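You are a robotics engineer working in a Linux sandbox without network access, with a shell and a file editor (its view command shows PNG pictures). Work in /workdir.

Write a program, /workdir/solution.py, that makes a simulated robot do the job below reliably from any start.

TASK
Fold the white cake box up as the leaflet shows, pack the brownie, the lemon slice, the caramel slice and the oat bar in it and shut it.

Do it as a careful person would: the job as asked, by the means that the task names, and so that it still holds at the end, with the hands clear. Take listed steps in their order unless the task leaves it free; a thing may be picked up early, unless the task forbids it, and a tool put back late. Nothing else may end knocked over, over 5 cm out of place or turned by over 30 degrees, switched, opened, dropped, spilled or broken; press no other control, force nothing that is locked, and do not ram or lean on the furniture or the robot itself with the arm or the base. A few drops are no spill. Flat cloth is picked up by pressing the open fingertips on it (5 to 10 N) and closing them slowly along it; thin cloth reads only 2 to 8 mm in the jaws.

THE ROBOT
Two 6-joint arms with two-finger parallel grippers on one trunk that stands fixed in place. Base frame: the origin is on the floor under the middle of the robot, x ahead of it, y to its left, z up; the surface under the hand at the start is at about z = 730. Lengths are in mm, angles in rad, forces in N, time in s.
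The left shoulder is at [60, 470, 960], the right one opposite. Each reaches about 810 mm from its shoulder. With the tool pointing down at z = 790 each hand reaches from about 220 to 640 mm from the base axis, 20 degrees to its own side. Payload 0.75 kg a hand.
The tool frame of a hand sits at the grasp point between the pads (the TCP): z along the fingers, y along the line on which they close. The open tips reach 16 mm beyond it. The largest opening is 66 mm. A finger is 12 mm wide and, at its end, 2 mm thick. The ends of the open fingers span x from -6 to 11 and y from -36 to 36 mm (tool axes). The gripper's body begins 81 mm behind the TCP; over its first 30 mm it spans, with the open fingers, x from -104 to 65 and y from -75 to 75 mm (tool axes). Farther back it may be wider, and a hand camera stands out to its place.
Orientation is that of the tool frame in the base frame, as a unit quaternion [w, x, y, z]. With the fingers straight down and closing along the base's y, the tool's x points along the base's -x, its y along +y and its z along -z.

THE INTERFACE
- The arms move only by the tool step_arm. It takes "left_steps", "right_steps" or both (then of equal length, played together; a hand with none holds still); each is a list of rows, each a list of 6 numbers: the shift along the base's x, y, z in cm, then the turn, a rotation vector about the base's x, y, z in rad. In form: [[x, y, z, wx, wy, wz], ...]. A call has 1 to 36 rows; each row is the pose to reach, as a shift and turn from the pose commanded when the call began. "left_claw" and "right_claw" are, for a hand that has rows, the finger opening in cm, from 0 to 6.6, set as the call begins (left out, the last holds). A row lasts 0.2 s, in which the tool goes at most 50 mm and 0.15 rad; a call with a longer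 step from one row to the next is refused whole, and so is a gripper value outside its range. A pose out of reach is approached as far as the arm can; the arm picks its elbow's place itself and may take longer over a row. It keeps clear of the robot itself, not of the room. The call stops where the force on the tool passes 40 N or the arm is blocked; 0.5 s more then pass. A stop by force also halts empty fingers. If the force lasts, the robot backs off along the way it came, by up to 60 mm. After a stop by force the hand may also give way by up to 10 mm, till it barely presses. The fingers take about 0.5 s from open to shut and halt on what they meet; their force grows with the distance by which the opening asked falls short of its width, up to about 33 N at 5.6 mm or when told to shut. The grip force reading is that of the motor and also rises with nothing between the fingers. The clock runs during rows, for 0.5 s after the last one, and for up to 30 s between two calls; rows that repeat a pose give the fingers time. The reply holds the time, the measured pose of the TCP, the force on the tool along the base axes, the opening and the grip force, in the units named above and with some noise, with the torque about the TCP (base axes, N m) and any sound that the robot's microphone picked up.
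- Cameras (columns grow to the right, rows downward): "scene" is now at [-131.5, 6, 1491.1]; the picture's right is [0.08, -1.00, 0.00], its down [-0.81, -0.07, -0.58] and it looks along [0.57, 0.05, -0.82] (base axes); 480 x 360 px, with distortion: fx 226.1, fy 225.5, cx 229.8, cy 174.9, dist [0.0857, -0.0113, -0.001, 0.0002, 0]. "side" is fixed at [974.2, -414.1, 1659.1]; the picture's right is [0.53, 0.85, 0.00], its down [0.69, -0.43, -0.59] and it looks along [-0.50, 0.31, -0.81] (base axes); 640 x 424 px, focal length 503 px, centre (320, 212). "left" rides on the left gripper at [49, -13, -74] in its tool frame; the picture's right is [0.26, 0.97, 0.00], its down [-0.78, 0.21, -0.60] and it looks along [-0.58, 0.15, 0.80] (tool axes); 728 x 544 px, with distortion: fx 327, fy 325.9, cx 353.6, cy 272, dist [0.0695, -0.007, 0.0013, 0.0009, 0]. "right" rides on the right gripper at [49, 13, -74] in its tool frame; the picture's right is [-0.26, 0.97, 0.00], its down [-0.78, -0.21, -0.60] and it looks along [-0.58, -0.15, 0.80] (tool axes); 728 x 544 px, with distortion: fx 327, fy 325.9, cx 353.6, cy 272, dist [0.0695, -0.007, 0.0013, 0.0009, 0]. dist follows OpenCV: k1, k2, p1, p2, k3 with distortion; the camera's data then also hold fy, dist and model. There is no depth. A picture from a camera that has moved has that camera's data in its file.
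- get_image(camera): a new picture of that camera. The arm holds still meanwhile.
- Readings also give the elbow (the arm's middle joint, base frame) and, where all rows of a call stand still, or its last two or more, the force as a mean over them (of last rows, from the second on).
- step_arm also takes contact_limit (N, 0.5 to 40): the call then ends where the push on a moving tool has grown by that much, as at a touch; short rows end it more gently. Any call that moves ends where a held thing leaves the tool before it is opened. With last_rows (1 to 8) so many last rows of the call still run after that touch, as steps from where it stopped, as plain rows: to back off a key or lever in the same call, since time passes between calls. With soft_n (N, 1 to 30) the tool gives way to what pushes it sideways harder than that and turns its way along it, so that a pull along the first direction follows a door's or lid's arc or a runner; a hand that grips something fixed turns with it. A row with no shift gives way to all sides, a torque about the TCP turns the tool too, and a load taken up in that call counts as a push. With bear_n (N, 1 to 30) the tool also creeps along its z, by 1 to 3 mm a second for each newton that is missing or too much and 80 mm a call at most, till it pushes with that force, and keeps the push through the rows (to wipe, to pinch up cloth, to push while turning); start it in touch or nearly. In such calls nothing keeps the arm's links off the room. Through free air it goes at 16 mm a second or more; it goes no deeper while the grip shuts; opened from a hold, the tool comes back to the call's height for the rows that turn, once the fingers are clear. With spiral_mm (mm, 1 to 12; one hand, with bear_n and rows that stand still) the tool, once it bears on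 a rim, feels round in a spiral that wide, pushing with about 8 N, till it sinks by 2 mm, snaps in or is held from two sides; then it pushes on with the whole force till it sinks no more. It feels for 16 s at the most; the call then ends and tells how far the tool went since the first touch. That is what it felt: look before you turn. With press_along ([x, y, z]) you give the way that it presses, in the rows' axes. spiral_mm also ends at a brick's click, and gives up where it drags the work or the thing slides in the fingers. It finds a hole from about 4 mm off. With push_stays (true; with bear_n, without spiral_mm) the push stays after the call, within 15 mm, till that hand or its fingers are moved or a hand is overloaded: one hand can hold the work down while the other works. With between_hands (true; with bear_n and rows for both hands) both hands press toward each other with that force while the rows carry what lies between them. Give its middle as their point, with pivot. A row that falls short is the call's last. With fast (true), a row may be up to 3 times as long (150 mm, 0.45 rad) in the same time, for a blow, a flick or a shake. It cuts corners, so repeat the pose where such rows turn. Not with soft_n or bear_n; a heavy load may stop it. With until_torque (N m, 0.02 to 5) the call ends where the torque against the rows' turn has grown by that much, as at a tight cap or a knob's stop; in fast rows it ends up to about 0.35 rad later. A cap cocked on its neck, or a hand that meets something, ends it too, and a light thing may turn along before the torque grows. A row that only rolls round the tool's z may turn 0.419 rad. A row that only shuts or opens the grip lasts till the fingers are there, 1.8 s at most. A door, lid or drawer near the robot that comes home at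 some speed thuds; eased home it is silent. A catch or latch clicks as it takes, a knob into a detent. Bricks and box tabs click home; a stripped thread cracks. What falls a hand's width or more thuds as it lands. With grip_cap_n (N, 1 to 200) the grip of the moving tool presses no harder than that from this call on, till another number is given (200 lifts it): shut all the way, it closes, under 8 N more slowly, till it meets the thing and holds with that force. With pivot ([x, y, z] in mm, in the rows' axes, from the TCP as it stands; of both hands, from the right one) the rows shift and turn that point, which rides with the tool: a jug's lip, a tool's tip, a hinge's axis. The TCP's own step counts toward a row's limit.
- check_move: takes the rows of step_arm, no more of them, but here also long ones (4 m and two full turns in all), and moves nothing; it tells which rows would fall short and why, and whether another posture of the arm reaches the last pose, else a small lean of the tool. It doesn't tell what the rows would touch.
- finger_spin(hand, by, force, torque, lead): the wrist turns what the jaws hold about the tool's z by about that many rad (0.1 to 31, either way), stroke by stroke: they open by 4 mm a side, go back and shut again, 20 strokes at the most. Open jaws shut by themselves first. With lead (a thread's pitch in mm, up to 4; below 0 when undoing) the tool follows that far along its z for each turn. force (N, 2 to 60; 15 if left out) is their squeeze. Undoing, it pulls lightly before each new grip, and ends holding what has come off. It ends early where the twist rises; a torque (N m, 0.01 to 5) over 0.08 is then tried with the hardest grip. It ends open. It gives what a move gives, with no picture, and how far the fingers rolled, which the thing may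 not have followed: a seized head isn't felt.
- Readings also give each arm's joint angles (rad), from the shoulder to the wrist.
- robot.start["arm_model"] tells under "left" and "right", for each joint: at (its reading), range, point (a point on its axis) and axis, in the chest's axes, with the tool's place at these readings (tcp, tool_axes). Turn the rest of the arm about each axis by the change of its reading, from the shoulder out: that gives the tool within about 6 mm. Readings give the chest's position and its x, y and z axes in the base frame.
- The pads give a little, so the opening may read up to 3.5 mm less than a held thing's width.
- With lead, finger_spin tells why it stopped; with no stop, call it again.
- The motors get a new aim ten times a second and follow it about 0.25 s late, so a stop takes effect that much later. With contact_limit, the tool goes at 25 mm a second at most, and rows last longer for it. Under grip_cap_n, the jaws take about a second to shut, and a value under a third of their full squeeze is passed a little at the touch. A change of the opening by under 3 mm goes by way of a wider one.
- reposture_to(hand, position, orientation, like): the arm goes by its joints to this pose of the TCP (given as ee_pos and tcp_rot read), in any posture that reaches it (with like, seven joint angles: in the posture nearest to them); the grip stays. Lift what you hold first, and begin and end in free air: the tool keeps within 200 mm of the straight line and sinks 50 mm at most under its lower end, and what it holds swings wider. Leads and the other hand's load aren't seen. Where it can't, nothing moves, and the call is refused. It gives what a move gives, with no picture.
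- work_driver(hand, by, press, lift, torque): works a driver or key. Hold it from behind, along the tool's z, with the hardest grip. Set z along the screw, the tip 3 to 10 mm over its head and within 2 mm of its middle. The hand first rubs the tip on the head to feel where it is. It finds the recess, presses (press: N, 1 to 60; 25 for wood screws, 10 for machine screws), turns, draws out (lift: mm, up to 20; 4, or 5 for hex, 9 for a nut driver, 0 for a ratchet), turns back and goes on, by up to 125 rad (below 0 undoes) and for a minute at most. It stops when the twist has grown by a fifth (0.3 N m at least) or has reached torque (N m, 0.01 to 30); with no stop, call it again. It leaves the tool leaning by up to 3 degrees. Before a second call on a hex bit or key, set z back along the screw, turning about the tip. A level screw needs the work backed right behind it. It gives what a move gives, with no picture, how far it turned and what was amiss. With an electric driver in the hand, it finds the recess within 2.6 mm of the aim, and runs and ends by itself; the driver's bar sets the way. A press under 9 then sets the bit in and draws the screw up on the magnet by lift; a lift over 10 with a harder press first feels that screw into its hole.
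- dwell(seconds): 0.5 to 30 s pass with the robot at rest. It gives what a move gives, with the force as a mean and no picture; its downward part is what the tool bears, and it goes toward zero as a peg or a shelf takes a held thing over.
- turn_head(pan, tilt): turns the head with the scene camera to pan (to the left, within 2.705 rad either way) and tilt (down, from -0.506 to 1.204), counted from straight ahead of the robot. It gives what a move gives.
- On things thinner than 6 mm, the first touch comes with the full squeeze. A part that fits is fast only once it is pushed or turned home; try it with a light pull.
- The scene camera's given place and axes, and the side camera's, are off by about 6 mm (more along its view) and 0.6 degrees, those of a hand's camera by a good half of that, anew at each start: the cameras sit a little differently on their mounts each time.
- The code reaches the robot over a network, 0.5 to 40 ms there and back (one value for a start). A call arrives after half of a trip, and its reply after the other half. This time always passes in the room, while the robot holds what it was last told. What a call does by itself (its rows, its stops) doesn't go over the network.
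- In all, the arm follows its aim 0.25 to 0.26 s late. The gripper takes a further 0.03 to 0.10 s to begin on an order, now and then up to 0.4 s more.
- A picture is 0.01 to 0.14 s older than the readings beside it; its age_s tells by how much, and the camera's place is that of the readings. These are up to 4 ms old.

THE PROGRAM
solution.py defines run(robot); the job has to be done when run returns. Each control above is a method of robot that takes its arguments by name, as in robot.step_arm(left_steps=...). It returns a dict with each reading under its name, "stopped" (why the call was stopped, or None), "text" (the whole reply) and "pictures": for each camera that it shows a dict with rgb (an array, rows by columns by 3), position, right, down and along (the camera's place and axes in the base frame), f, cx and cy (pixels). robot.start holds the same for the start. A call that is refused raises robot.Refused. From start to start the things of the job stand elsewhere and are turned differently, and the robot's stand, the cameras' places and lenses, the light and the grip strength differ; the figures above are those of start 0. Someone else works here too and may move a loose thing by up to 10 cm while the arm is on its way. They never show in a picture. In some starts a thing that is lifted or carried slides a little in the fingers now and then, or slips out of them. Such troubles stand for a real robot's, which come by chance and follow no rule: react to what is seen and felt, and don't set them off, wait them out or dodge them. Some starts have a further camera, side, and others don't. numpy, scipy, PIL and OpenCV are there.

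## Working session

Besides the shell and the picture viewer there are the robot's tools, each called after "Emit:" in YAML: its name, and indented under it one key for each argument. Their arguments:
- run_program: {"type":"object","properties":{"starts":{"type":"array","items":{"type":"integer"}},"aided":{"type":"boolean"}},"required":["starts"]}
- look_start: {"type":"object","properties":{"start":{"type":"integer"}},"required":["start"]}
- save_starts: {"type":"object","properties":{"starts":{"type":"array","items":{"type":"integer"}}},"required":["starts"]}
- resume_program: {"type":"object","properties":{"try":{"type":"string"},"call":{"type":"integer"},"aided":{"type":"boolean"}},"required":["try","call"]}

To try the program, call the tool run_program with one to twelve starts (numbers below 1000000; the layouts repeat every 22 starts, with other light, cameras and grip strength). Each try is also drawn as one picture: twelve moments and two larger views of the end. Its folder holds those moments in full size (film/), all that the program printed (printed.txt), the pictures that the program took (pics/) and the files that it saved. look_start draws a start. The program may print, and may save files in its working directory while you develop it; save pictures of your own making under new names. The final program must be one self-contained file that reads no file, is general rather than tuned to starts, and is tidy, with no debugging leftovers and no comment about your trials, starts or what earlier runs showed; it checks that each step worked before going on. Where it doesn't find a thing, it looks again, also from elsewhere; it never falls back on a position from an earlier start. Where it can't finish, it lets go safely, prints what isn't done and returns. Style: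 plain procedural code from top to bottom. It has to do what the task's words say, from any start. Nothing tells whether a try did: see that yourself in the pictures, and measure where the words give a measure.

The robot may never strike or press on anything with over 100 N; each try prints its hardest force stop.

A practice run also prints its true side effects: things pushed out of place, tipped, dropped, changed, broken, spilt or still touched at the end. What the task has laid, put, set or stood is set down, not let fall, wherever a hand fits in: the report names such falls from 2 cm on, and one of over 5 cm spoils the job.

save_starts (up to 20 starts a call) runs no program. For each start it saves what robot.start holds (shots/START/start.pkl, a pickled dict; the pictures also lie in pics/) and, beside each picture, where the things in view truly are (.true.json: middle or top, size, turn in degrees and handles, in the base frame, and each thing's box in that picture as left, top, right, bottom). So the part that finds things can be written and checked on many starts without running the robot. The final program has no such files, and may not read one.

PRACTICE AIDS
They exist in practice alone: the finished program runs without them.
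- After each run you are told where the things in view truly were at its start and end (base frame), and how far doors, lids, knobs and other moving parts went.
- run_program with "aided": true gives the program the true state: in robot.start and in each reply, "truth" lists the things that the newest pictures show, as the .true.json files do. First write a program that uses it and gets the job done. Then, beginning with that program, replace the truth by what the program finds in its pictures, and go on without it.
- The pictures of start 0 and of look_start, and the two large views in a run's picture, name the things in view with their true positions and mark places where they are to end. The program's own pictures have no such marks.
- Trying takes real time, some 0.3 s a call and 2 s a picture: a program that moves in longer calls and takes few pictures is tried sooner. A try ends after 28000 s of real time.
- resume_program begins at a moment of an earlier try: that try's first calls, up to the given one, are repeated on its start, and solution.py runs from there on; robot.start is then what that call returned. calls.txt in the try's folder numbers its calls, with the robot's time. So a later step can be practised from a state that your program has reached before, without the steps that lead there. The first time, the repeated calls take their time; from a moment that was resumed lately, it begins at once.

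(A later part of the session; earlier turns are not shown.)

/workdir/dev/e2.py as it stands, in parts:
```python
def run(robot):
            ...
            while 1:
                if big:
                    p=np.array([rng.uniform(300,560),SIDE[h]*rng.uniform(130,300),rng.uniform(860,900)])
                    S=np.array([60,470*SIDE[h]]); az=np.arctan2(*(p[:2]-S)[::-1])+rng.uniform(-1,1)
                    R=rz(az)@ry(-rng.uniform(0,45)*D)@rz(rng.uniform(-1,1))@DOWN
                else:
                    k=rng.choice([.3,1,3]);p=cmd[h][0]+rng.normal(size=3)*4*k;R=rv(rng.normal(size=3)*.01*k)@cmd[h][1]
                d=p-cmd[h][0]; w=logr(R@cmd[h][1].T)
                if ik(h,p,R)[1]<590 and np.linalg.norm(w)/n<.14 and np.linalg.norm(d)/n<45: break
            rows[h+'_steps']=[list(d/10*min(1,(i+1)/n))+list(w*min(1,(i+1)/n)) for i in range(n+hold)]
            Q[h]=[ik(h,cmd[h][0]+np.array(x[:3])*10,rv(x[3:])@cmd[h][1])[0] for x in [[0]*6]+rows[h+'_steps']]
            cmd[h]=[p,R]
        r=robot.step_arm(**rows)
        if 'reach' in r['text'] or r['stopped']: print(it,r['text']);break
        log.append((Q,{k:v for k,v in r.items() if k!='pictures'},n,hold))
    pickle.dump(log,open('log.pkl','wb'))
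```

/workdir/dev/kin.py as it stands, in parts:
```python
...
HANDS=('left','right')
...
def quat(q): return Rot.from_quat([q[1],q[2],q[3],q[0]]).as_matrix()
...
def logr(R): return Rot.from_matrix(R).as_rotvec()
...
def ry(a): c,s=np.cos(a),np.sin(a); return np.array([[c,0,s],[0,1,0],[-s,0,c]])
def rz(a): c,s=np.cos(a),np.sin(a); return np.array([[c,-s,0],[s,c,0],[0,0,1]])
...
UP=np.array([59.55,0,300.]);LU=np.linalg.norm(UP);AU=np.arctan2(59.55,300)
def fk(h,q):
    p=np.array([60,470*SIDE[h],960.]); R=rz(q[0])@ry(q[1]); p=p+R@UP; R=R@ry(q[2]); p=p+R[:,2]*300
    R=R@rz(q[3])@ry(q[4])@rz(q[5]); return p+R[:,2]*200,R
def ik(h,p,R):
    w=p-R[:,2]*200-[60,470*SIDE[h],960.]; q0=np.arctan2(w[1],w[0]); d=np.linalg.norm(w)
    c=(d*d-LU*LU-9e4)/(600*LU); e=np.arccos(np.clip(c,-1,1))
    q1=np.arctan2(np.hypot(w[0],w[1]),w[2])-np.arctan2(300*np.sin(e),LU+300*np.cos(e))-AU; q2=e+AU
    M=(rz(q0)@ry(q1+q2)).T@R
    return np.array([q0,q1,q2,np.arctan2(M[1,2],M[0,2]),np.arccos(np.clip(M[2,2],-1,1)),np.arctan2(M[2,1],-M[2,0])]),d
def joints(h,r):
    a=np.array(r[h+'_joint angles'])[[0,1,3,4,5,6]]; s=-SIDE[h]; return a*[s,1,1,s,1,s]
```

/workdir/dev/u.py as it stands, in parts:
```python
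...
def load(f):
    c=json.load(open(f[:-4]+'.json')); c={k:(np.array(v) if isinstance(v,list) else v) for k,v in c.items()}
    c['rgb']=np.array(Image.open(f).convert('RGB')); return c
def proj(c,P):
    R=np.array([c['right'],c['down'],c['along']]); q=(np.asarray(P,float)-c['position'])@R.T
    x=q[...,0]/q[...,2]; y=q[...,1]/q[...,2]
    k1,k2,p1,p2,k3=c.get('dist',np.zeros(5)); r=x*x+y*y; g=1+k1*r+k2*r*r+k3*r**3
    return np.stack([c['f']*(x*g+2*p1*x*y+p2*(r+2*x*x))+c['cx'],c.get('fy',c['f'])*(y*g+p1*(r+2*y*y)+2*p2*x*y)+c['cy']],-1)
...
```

Emit:
run_program:
  starts: [13,17]

```text
start 13: the program ran to its end; ended at 18 s after 9 calls; force stops 0; side effects: none; picture: runs/006_start13/film.png
truly, at the start (base frame, mm): white cake box middle [426.0, -54.0, 731.0], turned -171.0 degrees; brownie middle [276.0, 260.0, 746.0], turned -93.0 degrees; white cake box inside top [426.0, -56.0, 733.0], turned -171.0 degrees; lemon slice middle [348.0, 259.0, 744.0], turned -98.0 degrees; caramel slice middle [420.0, 253.0, 745.0], turned -100.0 degrees; oat bar middle [491.0, 239.0, 745.0], turned -94.0 degrees; chimney biscuit middle [468.0, 478.0, 766.0], turned -90.0 degrees; white cake box right front ear middle [282.0, 36.0, 731.0], turned to -0.0 degrees (shut 90.0, open 0.0); white cake box right side middle [300.0, -75.0, 731.0], turned to 0.0 degrees (shut 90.0, open 0.0); forked tree biscuit middle [516.0, 478.0, 776.0], turned -90.0 degrees; forked tree biscuit middle [564.0, 478.0, 776.0], turned -90.0 degrees; white cake box front wall middle [407.0, 57.0, 731.0], turned to -0.0 degrees (shut 90.0, open 0.0); white cake box wall top middle [402.0, 85.0, 731.0], turned to -0.0 degrees (shut 90.0, open 0.0); snowman biscuit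 middle [516.0, 563.0, 775.0], turned -90.0 degrees; white cake box right back ear middle [319.0, -185.0, 731.0], turned to 0.0 degrees (shut 90.0, open 0.0); fence biscuit middle [468.0, 563.0, 760.0], turned -90.0 degrees
truly, at the end (base frame, mm): white cake box middle [426.0, -54.0, 731.0], turned -171.0 degrees; brownie middle [276.0, 260.0, 746.0], turned -93.0 degrees; white cake box inside top [426.0, -56.0, 733.0], turned -171.0 degrees; lemon slice middle [348.0, 259.0, 744.0], turned -98.0 degrees; caramel slice middle [420.0, 253.0, 745.0], turned -100.0 degrees; oat bar middle [491.0, 239.0, 745.0], turned -94.0 degrees; white cake box right back ear middle [319.0, -185.0, 731.0], turned to 0.0 degrees (shut 90.0, open 0.0); white cake box right lid wing middle [347.0, -293.0, 731.0], turned to 0.0 degrees (shut 90.0, open 0.0); white cake box inner wall middle [398.0, 113.0, 731.0], turned to -0.0 degrees (shut 90.0, open 0.0); white cake box back wall middle [444.0, -165.0, 731.0], turned to -0.0 degrees (shut 90.0, open 0.0); white cake box wall top middle [402.0, 85.0, 731.0], turned to -0.0 degrees (shut 90.0, open 0.0); white cake box right side middle [300.0, -75.0, 731.0], turned to 0.0 degrees (shut 90.0, open 0.0); small steel tray middle [383.0, 252.0, 735.0], turned -96.0 degrees; white cake box front wall middle [407.0, 57.0, 731.0], turned to -0.0 degrees (shut 90.0, open 0.0); white cake box lid middle [462.0, -270.0, 731.0], turned to 0.0 degrees (shut 90.0, open 0.0); white cake box left front ear middle [532.0, 78.0, 731.0], turned to -0.0 degrees (shut 90.0, open 0.0)
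truly, parts that move: white cake box right front ear turns from 90 (shut) to 0 (open) degrees: -0 at the start, -0 to -0 on the way, -0 at the end; white cake box right side turns from 90 (shut) to 0 (open) degrees: 0 at the start, 0 to 0 on the way, 0 at the end; white cake box front wall turns from 90 (shut) to 0 (open) degrees: -0 at the start, -0 to -0 on the way, -0 at the end; white cake box wall top turns from 90 (shut) to 0 (open) degrees: -0 at the start, -0 to -0 on the way, -0 at the end; white cake box right back ear turns from 90 (shut) to 0 (open) degrees: 0 at the start, 0 to 0 on the way, 0 at the end; white cake box inner wall turns from 90 (shut) to 0 (open) degrees: -0 at the start, -0 to -0 on the way, -0 at the end; white cake box right lid wing turns from 90 (shut) to 0 (open) degrees: 0 at the start, 0 to 0 on the way, 0 at the end; white cake box lid turns from 90 (shut) to 0 (open) degrees: 0 at the start, 0 to 0 on the way, 0 at the end
time_s: 1.0
left_ee_pos: [399.9, 300.9, 948.2]
left_tcp_rot: [-0.006, 0.004, 1.0, 0.004]
left_wrist_force: [1.1, 0.0, 2.7]
left_torque: [0.0, 0.03, -0.1]
left_width: 65.9
left_grip_force: 0.1
left_joint angles: [0.463, 0.138, 0.0, 1.777, -0.002, 1.241, 0.454]
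left_elbow: [148.2, 426.3, 1249.6]
right_ee_pos: [286.6, -14.8, 994.2]
right_tcp_rot: [-0.005, -0.004, 1.0, -0.01]
right_wrist_force: [2.3, 3.8, 1.9]
right_torque: [-0.09, 0.04, 0.02]
right_width: 66.0
right_grip_force: 0.1
right_joint angles: [1.108, 0.576, 0.0, 0.946, 0.002, 1.642, 1.101]
right_elbow: [155.5, -277.3, 1178.5]
chest position: [0.1, 0.0, 960.0]
chest axes: [[1.0, 0.0, 0.0], [0.0, 1.0, 0.0], [0.0, 0.0, 1.0]]
head pan, tilt: [-0.134, 1.082]
time_s: 2.7
left_ee_pos: [399.6, 301.0, 947.5]
left_tcp_rot: [-0.006, 0.004, 1.0, 0.004]
left_wrist_force: [0.9, 0.1, 3.0]
left_torque: [-0.03, 0.08, -0.11]
left_width: 65.9
left_grip_force: 0.1
left_joint angles: [0.463, 0.138, 0.0, 1.78, -0.002, 1.239, 0.456]
left_elbow: [148.5, 423.7, 1249.9]
right_ee_pos: [398.8, -299.5, 941.0]
right_tcp_rot: [-0.012, 0.001, 1.0, -0.006]
right_wrist_force: [7.0, 3.2, 0.7]
right_torque: [-0.06, 0.06, -0.09]
right_width: 66.0
right_grip_force: 0.0
right_joint angles: [0.466, 0.154, 0.0, 1.782, 0.0, 1.236, 0.468]
right_elbow: [152.5, -422.7, 1247.9]
chest position: [0.1, 0.0, 960.0]
chest axes: [[1.0, 0.0, 0.0], [0.0, 1.0, 0.0], [0.0, 0.0, 1.0]]
head pan, tilt: [-0.134, 1.082]
6 time_s: 18.1
left_ee_pos: [444.1, 162.7, 873.0]
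left_tcp_rot: [0.07, -0.333, 0.94, -0.019]
left_wrist_force: [7.5, -5.5, -1.4]
left_torque: [0.06, 0.15, -0.08]
left_width: 65.9
left_grip_force: 0.1
left_joint angles: [0.716, 0.504, 0.0, 1.489, -0.117, 1.049, 1.449]
left_elbow: [210.3, 341.7, 1192.2]
right_ee_pos: [336.9, -194.2, 848.7]
right_tcp_rot: [0.254, -0.145, 0.94, 0.174]
right_wrist_force: [-4.0, -3.3, 1.5]
right_torque: [-0.09, 0.01, -0.02]
right_width: 66.0
right_grip_force: 0.1
right_joint angles: [0.796, 0.117, 0.0, 2.382, -0.988, 0.031, 1.47]
right_elbow: [124.8, -401.8, 1250.1]
right hand out of reach, approached as far as the arm can: row 1 (row 1: the arm can't take that pose from this posture; short by 5.0 mm and 0.035 rad)
left joints allow a turn about the tool's z of: [4.363, -1.571]
right joints allow a turn about the tool's z of: [2.443, -4.887]
chest position: [0.1, 0.0, 960.0]
chest axes: [[1.0, 0.0, 0.0], [0.0, 1.0, 0.0], [0.0, 0.0, 1.0]]
head pan, tilt: [-0.134, 1.082]

start 17: the program ran to its end; ended at 18 s after 9 calls; force stops 0; side effects: none; picture: runs/006_start17/film.png
truly, at the start (base frame, mm): white cake box middle [491.0, -210.0, 731.0], turned -171.0 degrees; brownie middle [571.0, 222.0, 746.0], turned 120.0 degrees; white cake box inside top [492.0, -212.0, 733.0], turned -171.0 degrees; lemon slice middle [510.0, 183.0, 744.0], turned 115.0 degrees; caramel slice middle [447.0, 148.0, 745.0], turned 113.0 degrees; oat bar middle [380.0, 122.0, 745.0], turned 119.0 degrees; chimney biscuit middle [518.0, 378.0, 766.0], turned -90.0 degrees; small steel tray middle [477.0, 169.0, 735.0], turned 117.0 degrees; forked tree biscuit middle [566.0, 378.0, 776.0], turned -90.0 degrees; white cake box right front ear middle [348.0, -119.0, 731.0],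 turned to -0.0 degrees (shut 90.0, open 0.0); forked tree biscuit middle [614.0, 378.0, 776.0], turned -90.0 degrees; white cake box right side middle [366.0, -230.0, 731.0], turned to 0.0 degrees (shut 90.0, open 0.0); white cake box front wall middle [474.0, -99.0, 731.0], turned to -0.0 degrees (shut 90.0, open 0.0); white cake box wall top middle [469.0, -71.0, 731.0], turned to -0.0 degrees (shut 90.0, open 0.0); white cake box inner wall middle [464.0, -42.0, 731.0], turned to -0.0 degrees (shut 90.0, open 0.0); fence biscuit middle [518.0, 463.0, 760.0], turned -90.0 degrees
truly, at the end (base frame, mm): white cake box middle [491.0, -210.0, 731.0], turned -171.0 degrees; brownie middle [571.0, 222.0, 746.0], turned 120.0 degrees; white cake box inside top [492.0, -212.0, 733.0], turned -171.0 degrees; lemon slice middle [510.0, 183.0, 744.0], turned 115.0 degrees; caramel slice middle [447.0, 148.0, 745.0], turned 113.0 degrees; oat bar middle [380.0, 122.0, 745.0], turned 119.0 degrees; white cake box right side middle [366.0, -230.0, 731.0], turned to 0.0 degrees (shut 90.0, open 0.0); white cake box right front ear middle [348.0, -119.0, 731.0], turned to -0.0 degrees (shut 90.0, open 0.0); small steel tray middle [477.0, 169.0, 735.0], turned 117.0 degrees; white cake box right back ear middle [384.0, -340.0, 731.0], turned to 0.0 degrees (shut 90.0, open 0.0); white cake box front wall middle [474.0, -99.0, 731.0], turned to -0.0 degrees (shut 90.0, open 0.0); white cake box wall top middle [469.0, -71.0, 731.0], turned to -0.0 degrees (shut 90.0, open 0.0); white cake box inner wall middle [464.0, -42.0, 731.0], turned to -0.0 degrees (shut 90.0, open 0.0); white cake box back wall middle [509.0, -321.0, 731.0], turned to -0.0 degrees (shut 90.0, open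 0.0); chimney biscuit middle [518.0, 378.0, 766.0], turned -90.0 degrees; forked tree biscuit middle [566.0, 378.0, 776.0], turned -90.0 degrees
truly, parts that move: white cake box right front ear turns from 90 (shut) to 0 (open) degrees: -0 at the start, -0 to -0 on the way, -0 at the end; white cake box right side turns from 90 (shut) to 0 (open) degrees: 0 at the start, 0 to 0 on the way, 0 at the end; white cake box front wall turns from 90 (shut) to 0 (open) degrees: -0 at the start, -0 to -0 on the way, -0 at the end; white cake box wall top turns from 90 (shut) to 0 (open) degrees: -0 at the start, -0 to -0 on the way, -0 at the end; white cake box inner wall turns from 90 (shut) to 0 (open) degrees: -0 at the start, -0 to -0 on the way, -0 at the end; white cake box right back ear turns from 90 (shut) to 0 (open) degrees: 0 at the start, 0 to 0 on the way, 0 at the end; white cake box back wall turns from 90 (shut) to 0 (open) degrees: -0 at the start, -0 to -0 on the way, -0 at the end; white cake box right lid wing turns from 90 (shut) to 0 (open) degrees: 0 at the start, 0 to 0 on the way, 0 at the end
time_s: 1.2
left_ee_pos: [398.3, 299.5, 939.8]
left_tcp_rot: [-0.014, 0.001, 1.0, 0.007]
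left_wrist_force: [6.4, -3.1, -0.3]
left_torque: [0.05, 0.05, 0.05]
left_width: 66.3
left_grip_force: 0.0
left_joint angles: [0.468, 0.155, 0.0, 1.782, 0.0, 1.236, 0.464]
left_elbow: [154.1, 424.3, 1246.0]
right_ee_pos: [335.9, -105.3, 1024.2]
right_tcp_rot: [-0.006, -0.003, 1.0, -0.008]
right_wrist_force: [0.9, 0.5, 0.1]
right_torque: [-0.02, 0.11, 0.03]
right_width: 65.9
right_grip_force: 0.0
right_joint angles: [0.923, 0.36, 0.0, 1.196, 0.002, 1.606, 0.916]
right_elbow: [154.6, -341.7, 1219.8]
chest position: [-0.1, 0.1, 960.2]
chest axes: [[1.0, 0.0, 0.0], [0.0, 1.0, 0.0], [0.0, 0.0, 1.0]]
head pan, tilt: [-0.145, 0.93]
time_s: 2.6
left_ee_pos: [397.8, 299.7, 939.8]
left_tcp_rot: [-0.014, 0.001, 1.0, 0.007]
left_wrist_force: [5.3, -3.8, 0.6]
left_torque: [0.05, 0.04, 0.06]
left_width: 66.3
left_grip_force: 0.0
left_joint angles: [0.468, 0.154, 0.0, 1.784, 0.0, 1.236, 0.464]
left_elbow: [154.1, 424.3, 1246.0]
right_ee_pos: [398.7, -299.1, 939.7]
right_tcp_rot: [-0.014, 0.001, 1.0, -0.006]
right_wrist_force: [6.6, 3.6, -0.6]
right_torque: [-0.01, 0.02, -0.09]
right_width: 65.9
right_grip_force: 0.1
right_joint angles: [0.466, 0.155, 0.0, 1.784, 0.002, 1.234, 0.466]
right_elbow: [155.4, -419.8, 1244.6]
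chest position: [-0.1, 0.1, 960.2]
chest axes: [[1.0, 0.0, 0.0], [0.0, 1.0, 0.0], [0.0, 0.0, 1.0]]
head pan, tilt: [-0.145, 0.93]
6 time_s: 17.7
left_ee_pos: [443.3, 162.4, 873.3]
left_tcp_rot: [0.071, -0.331, 0.941, -0.019]
left_wrist_force: [7.2, -6.5, -0.7]
left_torque: [0.09, 0.06, -0.11]
left_width: 66.3
left_grip_force: 0.2
left_joint angles: [0.719, 0.503, 0.0, 1.491, -0.12, 1.047, 1.45]
left_elbow: [205.8, 341.1, 1195.0]
right_ee_pos: [338.0, -194.0, 849.2]
right_tcp_rot: [0.256, -0.142, 0.94, 0.174]
right_wrist_force: [-3.9, -3.1, 2.2]
right_torque: [-0.04, 0.0, -0.04]
right_width: 65.9
right_grip_force: 0.0
right_joint angles: [0.798, 0.117, 0.0, 2.379, -1.014, 0.035, 1.503]
right_elbow: [127.1, -402.4, 1249.3]
right hand out of reach, approached as far as the arm can: row 1 (row 1: the arm can't take that pose from this posture; short by 6.0 mm and 0.035 rad)
left joints allow a turn about the tool's z of: [4.363, -1.571]
right joints allow a turn about the tool's z of: [2.443, -4.887]
chest position: [-0.1, 0.1, 960.2]
chest axes: [[1.0, 0.0, 0.0], [0.0, 1.0, 0.0], [0.0, 0.0, 1.0]]
head pan, tilt: [-0.145, 0.93]
```

```bash
cd /workdir && sed -i 's/if ik(h,p,R)\[1\]<590/if ik(h,p,R)[0][4]>.55 and 450<ik(h,p,R)[1]<590/; /print(r\[.text.\])$/d' dev/e2.py && cat dev/kin.py dev/e2.py > solution.py
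```

```text
(no output)
```

Emit:
run_program:
  starts: [13]
  aided: true

```text
start 13: the program ran to its end; ended at 335 s after 152 calls; force stops 0; side effects: none; picture: runs/007_start13/film.png
truly, at the start (base frame, mm): white cake box middle [426.0, -54.0, 731.0], turned -171.0 degrees; brownie middle [276.0, 260.0, 746.0], turned -93.0 degrees; white cake box inside top [426.0, -56.0, 733.0], turned -171.0 degrees; lemon slice middle [348.0, 259.0, 744.0], turned -98.0 degrees; caramel slice middle [420.0, 253.0, 745.0], turned -100.0 degrees; oat bar middle [491.0, 239.0, 745.0], turned -94.0 degrees; chimney biscuit middle [468.0, 478.0, 766.0], turned -90.0 degrees; white cake box right front ear middle [282.0, 36.0, 731.0], turned to -0.0 degrees (shut 90.0, open 0.0); white cake box right side middle [300.0, -75.0, 731.0], turned to 0.0 degrees (shut 90.0, open 0.0); forked tree biscuit middle [516.0, 478.0, 776.0], turned -90.0 degrees; forked tree biscuit middle [564.0, 478.0, 776.0], turned -90.0 degrees; white cake box front wall middle [407.0, 57.0, 731.0], turned to -0.0 degrees (shut 90.0, open 0.0); white cake box wall top middle [402.0, 85.0, 731.0], turned to -0.0 degrees (shut 90.0, open 0.0); snowman biscuit middle [516.0, 563.0, 775.0], turned -90.0 degrees; white cake box right back ear middle [319.0, -185.0, 731.0], turned to 0.0 degrees (shut 90.0, open 0.0); fence biscuit middle [468.0, 563.0, 760.0], turned -90.0 degrees
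truly, at the end (base frame, mm): white cake box middle [426.0, -54.0, 731.0], turned -171.0 degrees; brownie middle [276.0, 260.0, 746.0], turned -93.0 degrees; white cake box inside top [426.0, -56.0, 733.0], turned -171.0 degrees; lemon slice middle [348.0, 259.0, 744.0], turned -98.0 degrees; caramel slice middle [420.0, 253.0, 745.0], turned -100.0 degrees; oat bar middle [491.0, 239.0, 745.0], turned -94.0 degrees; white cake box left front ear middle [532.0, 78.0, 731.0], turned to -0.0 degrees (shut 90.0, open 0.0); white cake box left lid wing middle [578.0, -254.0, 731.0], turned to 0.0 degrees (shut 90.0, open 0.0); white cake box left back ear middle [569.0, -143.0, 731.0], turned to 0.0 degrees (shut 90.0, open 0.0); white cake box back wall middle [444.0, -165.0, 731.0], turned to -0.0 degrees (shut 90.0, open 0.0); white cake box lid middle [462.0, -270.0, 731.0], turned to 0.0 degrees (shut 90.0, open 0.0); white cake box inner wall middle [398.0, 113.0, 731.0], turned to -0.0 degrees (shut 90.0, open 0.0); white cake box wall top middle [402.0, 85.0, 731.0], turned to -0.0 degrees (shut 90.0, open 0.0); white cake box front wall middle [407.0, 57.0, 731.0], turned to -0.0 degrees (shut 90.0, open 0.0); small steel tray middle [383.0, 252.0, 735.0], turned -96.0 degrees; cake box leaflet middle [743.0, -140.0, 863.0], turned -94.0 degrees
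truly, parts that move: white cake box right front ear turns from 90 (shut) to 0 (open) degrees: -0 at the start, -0 to -0 on the way, -0 at the end; white cake box right side turns from 90 (shut) to 0 (open) degrees: 0 at the start, 0 to 0 on the way, 0 at the end; white cake box front wall turns from 90 (shut) to 0 (open) degrees: -0 at the start, -0 to -0 on the way, -0 at the end; white cake box wall top turns from 90 (shut) to 0 (open) degrees: -0 at the start, -0 to -0 on the way, -0 at the end; white cake box right back ear turns from 90 (shut) to 0 (open) degrees: 0 at the start, 0 to 0 on the way, 0 at the end; white cake box inner wall turns from 90 (shut) to 0 (open) degrees: -0 at the start, -0 to -0 on the way, -0 at the end; white cake box right lid wing turns from 90 (shut) to 0 (open) degrees: 0 at the start, 0 to 0 on the way, 0 at the end; white cake box lid turns from 90 (shut) to 0 (open) degrees: 0 at the start, 0 to 0 on the way, 0 at the end
```

```bash
cd /workdir && cat > dev/tr.py <<'EOF'
from u import *
from kin import *
import sys
np.set_printoptions(precision=2,suppress=True,linewidth=200)
L=pickle.load(open(sorted(glob.glob('runs/*/log.pkl'))[-1],'rb'));print(len(L))
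im=np.full((4*260,6*260,3),255,np.uint8)
for k,h in enumerate(HANDS):
    q=np.array([ik(h,np.array(r[h+'_ee_pos']),quat(r[h+'_tcp_rot']))[0] for Q,r,n,hold in L]);qc=np.array([Q[h][-1] for Q,r,n,hold in L])
    w=lambda a:(a+np.pi)%(2*np.pi)-np.pi
    for i in range(1,len(L)):
        for j in range(6):
            big=L[i][2]==12
            x=w(qc[i,j]-q[i-1,j])/D if not big else w(L[i][0][h][12][j]-L[i][0][h][11][j])/D;y=w(qc[i,j]-q[i,j])/D
            cv2.circle(im,(int(j*260+130+np.clip(x*40,-125,125)),int((2*k+big)*260+130-np.clip(y*80,-125,125))),2,{0:(255,0,0),2:(0,160,0),5:(0,0,255)}[L[i][3]],-1)
im[130::260]=128;im[:,130::260]=128;im[::260]=0;im[:,::260]=0;im[50::260]=220;im[210::260]=220
Image.fromarray(im).save('pics/a.png')
EOF
python3 dev/tr.py
```

```text
150
```

View /workdir/pics/a.png

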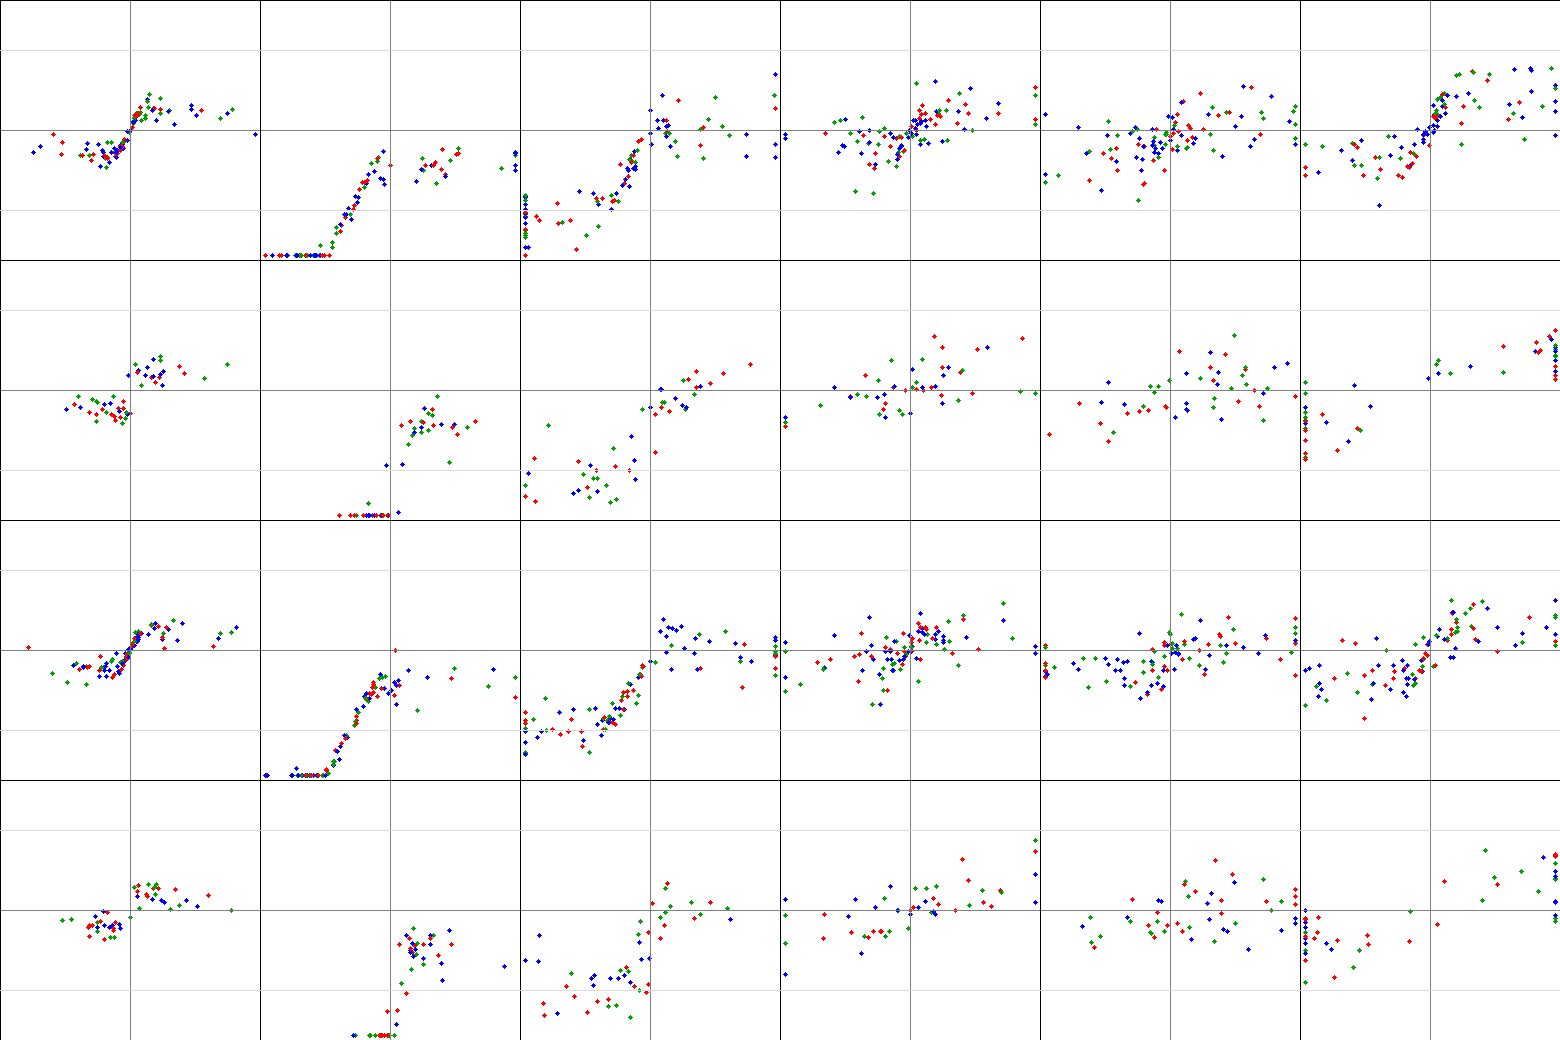

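```bash
cd /workdir && cat > dev/tr2.py <<'EOF'
from u import *
from kin import *
from scipy.optimize import least_squares
np.set_printoptions(precision=3,suppress=True,linewidth=200)
L=pickle.load(open(sorted(glob.glob('runs/*/log.pkl'))[-1],'rb'))
def grav(h,q):
    def U(q):
        R=rz(q[0])@ry(q[1]);e=R@UP;R=R@ry(q[2]);w=e+R[:,2]*300;R=R@rz(q[3])@ry(q[4])@rz(q[5])
        return 9.81e-3*(.8*.7*e[2]+.75*(e[2]*.35+w[2]*.65)+.7*(w+R@[10,0,90])[2])
    return np.array([(U(q+d)-U(q-d))/2e-4 for d in np.eye(6)*1e-4])
w=lambda a:(a+np.pi)%(2*np.pi)-np.pi
for h in HANDS:
    q=np.array([ik(h,np.array(r[h+'_ee_pos']),quat(r[h+'_tcp_rot']))[0] for Q,r,n,hold in L]);qc=np.array([Q[h][-1] for Q,r,n,hold in L])
    qj=np.array([joints(h,r) for Q,r,n,hold in L]);print('ik-joints',w(q-qj).mean(0)/D,w(q-qj).std(0)/D,np.std([fk(h,a)[0]-fk(h,b)[0] for a,b in zip(q,qj)],0))
    G=[np.array([grav(h,x) for x in Q[h]]) for Q,*_ in L]
    def pred(z):
        a,b,k,o=z.reshape(4,6)*D;out=[]
        for i in range(1,len(L)):
            x=q[i-1].copy()
            for c,g in zip(L[i][0][h],G[i]):
                e=w(c-k*g+o-x);f=a+b*abs(g);x=x+e-np.clip(e,-f,f)
            out.append(x)
        return np.array(out)
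    z0=np.r_[.25,.6,.5,.2,.2,.4,np.zeros(6),0,.14,.17,0,0,0,np.zeros(6)]
    z=least_squares(lambda z:np.r_[(w(pred(z)-q[1:])/D).ravel(),(z-z0)*np.repeat([.1,1,.3,1],6)],z0).x
    print(z.reshape(4,6));P=pred(z);E=w(P-q[1:])/D;print(E.std(0));dp=np.array([fk(h,a)[0]-fk(h,b)[0] for a,b in zip(P,q[1:])]);print(dp.std(0))
    print(np.corrcoef(E.T));print([np.corrcoef(dp[1:,k],dp[:-1,k])[0,1] for k in range(3)]);print(dp[:20].T.round(1))
    for hold in (0,2,5): print(hold,dp[[l[3]==hold for l in L[1:]]].std(0))
EOF
python3 dev/tr2.py
```

```text
ik-joints [ 0.005 -0.04   0.013  0.002 -0.006 -0.049] [0.038 0.052 0.077 0.077 0.088 0.084] [0.264 0.309 0.396]
[[ 0.253  0.19   0.357  0.126  0.154  0.416]
 [-0.     0.078  0.059  0.027  0.01   0.002]
 [-0.     0.177  0.128  1.116  0.255 -0.327]
 [ 0.021 -0.141  0.12   0.017  0.087 -0.007]]
[0.086 0.117 0.209 0.185 0.238 0.203]
[0.711 0.614 0.781]
[[ 1.     0.072 -0.154 -0.475  0.074  0.454]
 [ 0.072  1.    -0.73  -0.118  0.523  0.044]
 [-0.154 -0.73   1.     0.082 -0.742 -0.078]
 [-0.475 -0.118  0.082  1.    -0.117 -0.689]
 [ 0.074  0.523 -0.742 -0.117  1.     0.089]
 [ 0.454  0.044 -0.078 -0.689  0.089  1.   ]]
[np.float64(0.16043361767814854), np.float64(0.18056607611968103), np.float64(0.10401799863478926)]
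[[ 0.2  1.   0.9 -0.5  0.6 -0.5  0.1 -0.1 -0.2 -0.1 -0.2 -0.3 -0.1  0.4 -0.6 -0.9 -0.5  0.2  0.4  1.5]
 [-0.2  0.1 -0.3 -0.6 -0.2  0.7  0.   0.2  1.1  0.6  0.7 -0.  -0.1  0.2  0.9  0.6 -0.4 -0.3  1.1  1.1]
 [ 0.6  0.   0.5 -0.1 -0.4  0.3  0.1  0.3  0.5  0.3 -0.   0.5  0.8  0.3  0.  -0.2 -0.4 -0.1  0.6  0.2]]
0 [0.674 0.603 0.647]
2 [0.663 0.696 0.767]
5 [0.765 0.539 0.888]
ik-joints [ 0.004 -0.041  0.021  0.004 -0.012  0.033] [0.04  0.048 0.069 0.084 0.076 0.088] [0.302 0.29  0.393]
[[ 0.209  0.458  0.945  0.111  0.129  0.336]
 [-0.     0.042 -0.143  0.227  0.019 -0.002]
 [-0.     0.18   0.098  0.987  0.72  -0.71 ]
 [ 0.009 -0.133  0.175 -0.02   0.051  0.025]]
[0.084 0.122 0.198 0.189 0.2   0.22 ]
[0.668 0.611 0.802]
[[ 1.    -0.092  0.038 -0.531  0.07   0.553]
 [-0.092  1.    -0.687 -0.054  0.32  -0.048]
 [ 0.038 -0.687  1.     0.061 -0.692  0.017]
 [-0.531 -0.054  0.061  1.    -0.082 -0.645]
 [ 0.07   0.32  -0.692 -0.082  1.     0.078]
 [ 0.553 -0.048  0.017 -0.645  0.078  1.   ]]
[np.float64(0.22921019194420525), np.float64(0.24457795189079876), np.float64(0.2568496132612968)]
[[ 1.  -0.5  0.1  0.9 -0.4 -0.5 -0.4 -1.  -0.2 -0.1 -0.3 -0.2 -1.  -0.3 -0.7 -0.3  0.5 -1.3 -1.3 -1. ]
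 [ 0.1  0.1 -0.6 -0.4 -0.3  0.4  1.9  0.6 -0.8  0.1  0.1  0.6  0.4 -0.7 -0.2  0.   0.7  0.2 -0.3  0.8]
 [ 0.8  0.3  0.3  1.2 -0.1  1.1  1.  -1.   2.   0.4  0.6  1.1  0.1  0.1  0.5  0.  -0.   1.5 -2.  -0.3]]
0 [0.626 0.603 0.648]
2 [0.683 0.613 0.918]
5 [0.662 0.573 0.763]
```

```bash
cd /workdir && cat > dev/fg.py <<'EOF'
from u import *
from kin import *
np.set_printoptions(precision=4,suppress=True,linewidth=200)
rows=[]
for h in HANDS:
    ts=[];Ms=[];cs=[]
    for i in range(22):
        s=pickle.load(open(f'shots/{i}/start.pkl','rb'));c=s['pictures'][h];R=np.array(s['arm_model'][h]['tool_axes']).T;p=np.array(s[h+'_ee_pos'])
        ts.append(R.T@(c['position']-p));Ms.append(R.T@np.array([c['right'],c['down'],c['along']]).T);cs.append(c)
    t=np.mean(ts,0);M=np.mean(Ms,0);print(h,t,np.std(ts,0),logr(M),np.std([logr(m) for m in Ms],0),M.T,[c['f'] for c in cs][:8])
    row=[]
    for y in(33,-33):
        Z,X=np.meshgrid(np.arange(-55,30,1/5),np.arange(-40,40,1/5),indexing='ij');acc=[]
        for c in cs:
            d=dict(c,position=t,right=M[:,0],down=M[:,1],along=M[:,2]);uv=proj(d,np.stack([X,X*0+y,Z],-1)).astype(np.float32)
            acc.append(cv2.remap(c['rgb'],uv[...,0],uv[...,1],1))
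        a=(255*(np.median(acc,0)/140).clip(0,1)**.6).astype(np.uint8);a[25::50,::3]=(255,0,0);a[::3,::50]=(255,0,0);a[275,:]=(0,255,0);a[:,200]=(0,255,0);row.append(a)
    rows.append(np.hstack(row))
Image.fromarray(np.hstack(rows)).save('pics/a.png')
EOF
python3 dev/fg.py
```

```text
left [ 48.5497 -12.884  -73.6311] [0.1275 0.1628 0.1646] [-0.5439 -0.4187  1.2639] [0.0009 0.0007 0.0009] [[ 0.2562  0.9666  0.0002]
 [-0.7756  0.2057 -0.5968]
 [-0.5769  0.1528  0.8024]] [327.0, 327.0, 327.0, 327.0, 327.0, 327.0, 327.0, 327.0]
right [ 48.6521  12.9886 -73.9227] [0.5543 0.6355 0.1854] [-0.4484 -0.5826  1.7589] [0.0009 0.0007 0.0009] [[-0.2558  0.9668  0.0001]
 [-0.7756 -0.2051 -0.5969]
 [-0.5771 -0.1527  0.8023]] [327.0, 327.0, 327.0, 327.0, 327.0, 327.0, 327.0, 327.0]
```

View /workdir/pics/a.png

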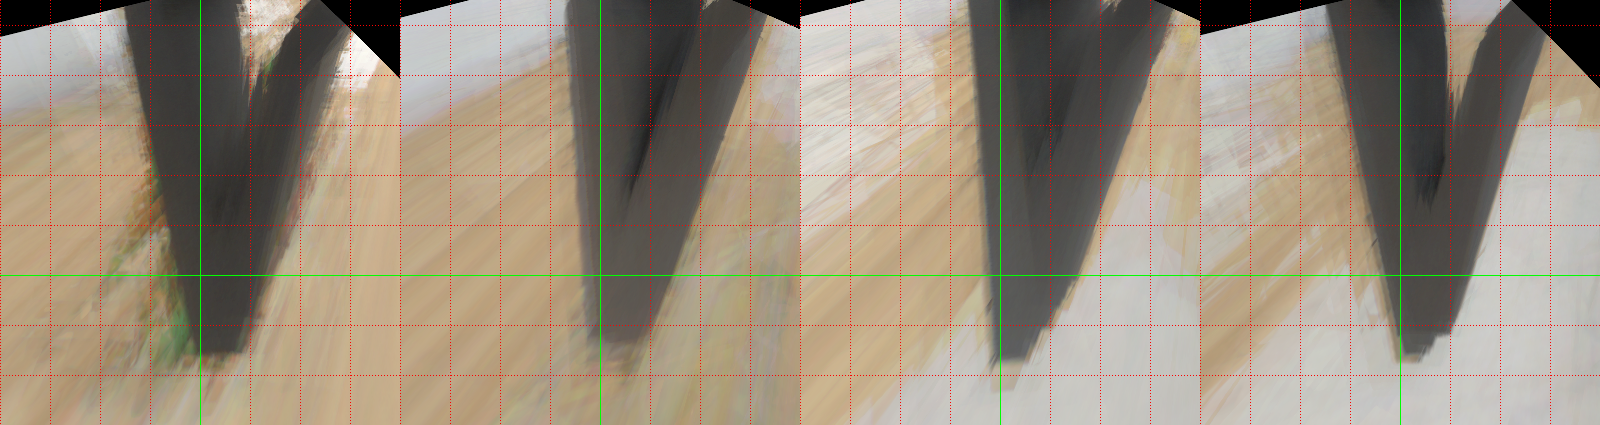

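```bash
cd /workdir && mkdir -p src && cat > src/a_arm.py <<'EOF'
"""Fold the cake box, pack the four cakes in it and shut it.

Lengths are in mm and angles in rad. A hand's pose is the point midway between the
ends of its fingers together with the rotation matrix of its tool frame.
"""
import cv2
import numpy as np
from scipy.ndimage import gaussian_filter, map_coordinates
from scipy.spatial.transform import Rotation

DEG = np.pi / 180
EX, EY, EZ = np.eye(3)
HANDS = ("left", "right")
SIGN = {"left": 1.0, "right": -1.0}
TABLE = 730.0


class GiveUp(Exception):
    """A step could not be finished."""


def vec(*values):
    return np.array(values, float)


def unit(v):
    return v / np.linalg.norm(v)


def wrap(angle):
    return (angle + np.pi) % (2 * np.pi) - np.pi


def rot(vector):
    return cv2.Rodrigues(np.asarray(vector, float))[0]


def rotvec(matrix):
    return Rotation.from_matrix(matrix).as_rotvec()


def rot_y(angle):
    c, s = np.cos(angle), np.sin(angle)
    return np.array([[c, 0, s], [0, 1, 0], [-s, 0, c]])


def rot_z(angle):
    c, s = np.cos(angle), np.sin(angle)
    return np.array([[c, -s, 0], [s, c, 0], [0, 0, 1]])


# ---------------------------------------------------------------- the arms

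SHOULDER = {hand: vec(60, 470 * SIGN[hand], 960) for hand in HANDS}
UPPER_ARM = vec(59.55, 0, 300)
FOREARM = 300.0
WRIST_TO_TCP = 200.0
TIP = vec(3, 0, 15.5)
DOWN = np.diag([-1.0, 1, -1])

# Per arm: the pose last commanded, the joint readings, how far the true joints and the
# camera are from the read ones, and the dead band and the sag of the joints.
ARM = {hand: {"offset": np.zeros(6), "mount": np.zeros(6), "bias": np.zeros(6),
              "band": vec(0.23, 0.72, 0.53, 0.13, 0.14, 0.38) * DEG} for hand in HANDS}


def forward(hand, q):
    """The pose of a hand at the joint angles q."""
    upper = rot_z(q[0]) @ rot_y(q[1])
    fore = upper @ rot_y(q[2])
    tool = fore @ rot_z(q[3]) @ rot_y(q[4]) @ rot_z(q[5])
    wrist = SHOULDER[hand] + upper @ UPPER_ARM + fore[:, 2] * FOREARM
    return wrist + tool @ (TIP + EZ * WRIST_TO_TCP), tool


def inverse(hand, point, tool):
    """The joint angles for a pose, with the elbow up and the wrist bent down."""
    wrist = point - tool @ (TIP + EZ * WRIST_TO_TCP) - SHOULDER[hand]
    upper, crook = np.linalg.norm(UPPER_ARM), np.arctan2(UPPER_ARM[0], UPPER_ARM[2])
    bend = np.arccos(np.clip((wrist @ wrist - upper**2 - FOREARM**2) / (2 * upper * FOREARM), -1, 1))
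    heading = np.arctan2(wrist[1], wrist[0])
    lean = (np.arctan2(np.hypot(wrist[0], wrist[1]), wrist[2])
            - np.arctan2(FOREARM * np.sin(bend), upper + FOREARM * np.cos(bend)))
    m = (rot_z(heading) @ rot_y(lean + bend)).T @ tool
    return vec(heading, lean - crook, bend + crook, np.arctan2(m[1, 2], m[0, 2]),
               np.arccos(np.clip(m[2, 2], -1, 1)), np.arctan2(m[2, 1], -m[2, 0]))


def sag(q):
    """How far the joints hang beyond their command under the arm's weight."""
    upper = rot_y(q[1])
    fore = upper @ rot_y(q[2])
    hand = (fore @ rot_z(q[3]) @ rot_y(q[4]))[0, 2] * 0.62
    elbow = 3.5 * fore[0, 2] + hand
    shoulder = elbow + 0.0197 * (upper @ UPPER_ARM)[0]
    return vec(0, 0.178 * shoulder + 0.137, 0.113 * elbow - 0.147, 0, 0, 0) * DEG
EOF
python3 - <<'EOF'
import sys;sys.path.insert(0,'/workdir/dev');sys.path.insert(0,'/workdir/src')
import pickle,glob
from a_arm import *
import kin
np.set_printoptions(precision=2,suppress=True,linewidth=200)
L=pickle.load(open(sorted(glob.glob('/workdir/runs/*/log.pkl'))[-1],'rb'))
for h in HANDS:
    q=np.array([kin.ik(h,np.array(r[h+'_ee_pos']),kin.quat(r[h+'_tcp_rot']))[0] for Q,r,n,hold in L]);qc=np.array([Q[h][-1] for Q,r,n,hold in L])
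    print(np.percentile(wrap(qc-q)/DEG,[10,90],axis=0),np.mean([sag(x) for x in q],0)/DEG)
    print(np.percentile(wrap(qc-q+[sag(x) for x in q])/DEG,[10,90],axis=0))
EOF
```

```text
[[-0.33 -1.97 -1.3  -0.3  -0.4  -0.5 ]
 [ 0.27 -0.36  0.12  0.34  0.28  0.56]] [0.   1.48 0.23 0.   0.   0.  ]
[[-0.33 -0.5  -1.06 -0.3  -0.4  -0.5 ]
 [ 0.27  1.17  0.34  0.34  0.28  0.56]]
[[-0.26 -1.98 -1.12 -0.34 -0.39 -0.51]
 [ 0.26 -0.35  0.1   0.29  0.21  0.48]] [0.   1.44 0.22 0.   0.   0.  ]
[[-0.26 -0.53 -0.91 -0.34 -0.39 -0.51]
 [ 0.26  1.08  0.31  0.29  0.21  0.48]]
```

```bash
cd /workdir && cat > dev/tr3.py <<'EOF'
from u import *
from kin import *
from scipy.optimize import least_squares
np.set_printoptions(precision=3,suppress=True,linewidth=200)
L=pickle.load(open(sorted(glob.glob('runs/*/log.pkl'))[-1],'rb'))
w=lambda a:(a+np.pi)%(2*np.pi)-np.pi
def feat(q):
    F=ry(q[1]+q[2]);W=F@rz(q[3]);t=(W@ry(q[4]))[:,2];m=np.cross(t,[0,0,-1])
    return [np.sin(q[1]+AU),F[0,2],t[0],m@F[:,2],m@W[:,1]]
Dt={}
for h in HANDS:
    Dt[h]=(np.array([ik(h,np.array(r[h+'_ee_pos']),quat(r[h+'_tcp_rot']))[0] for Q,r,n,hold in L]),[np.array([feat(x) for x in Q[h]]) for Q,*_ in L])
def pred(z,h):
    q,G=Dt[h];out=[];z=z*D
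    for i in range(1,len(L)):
        x=q[i-1].copy()
        for c,g in zip(L[i][0][h],G[i]):
            s=np.array([0,z[6]*g[0]+z[7]*g[1]+z[8]*g[2],z[9]*g[1]+z[10]*g[2],z[11]*g[3],z[12]*g[4]+z[13],0])
            e=w(c+s-x);f=z[:6]+[0,z[14]/D*s[1],0,0,0,0];x=x+e-np.clip(e,-f,f)
        out.append(x)
    return np.c_[[fk(h,a)[0]-fk(h,b)[0] for a,b in zip(out,q[1:])],w(np.array(out)-q[1:])/D*3]
z0=np.array([.23,.7,.5,.13,.14,.38,.9,.6,.1,.4,.07,.5,.3,0,0])
z=least_squares(lambda z:np.r_[pred(z,'left').ravel(),pred(z,'right').ravel(),(z-z0)*2],z0).x
print(z,pred(z,'left').std(0),pred(z,'right').std(0),pred(z,'left').mean(0),pred(z,'right').mean(0))
EOF
python3 dev/tr3.py
```

```text
[0.233 0.231 0.487 0.107 0.115 0.372 0.987 0.55  0.05  0.527 0.201 0.608 0.309 0.05  0.431] [0.682 0.62  0.77  0.264 0.359 0.654 0.538 0.712 0.619] [0.649 0.603 0.77  0.258 0.377 0.597 0.572 0.613 0.672] [-0.036 -0.267 -0.044 -0.059  0.054 -0.059 -0.07  -0.019  0.028] [-0.072 -0.077 -0.009 -0.018 -0.038  0.072  0.036  0.016 -0.069]
```

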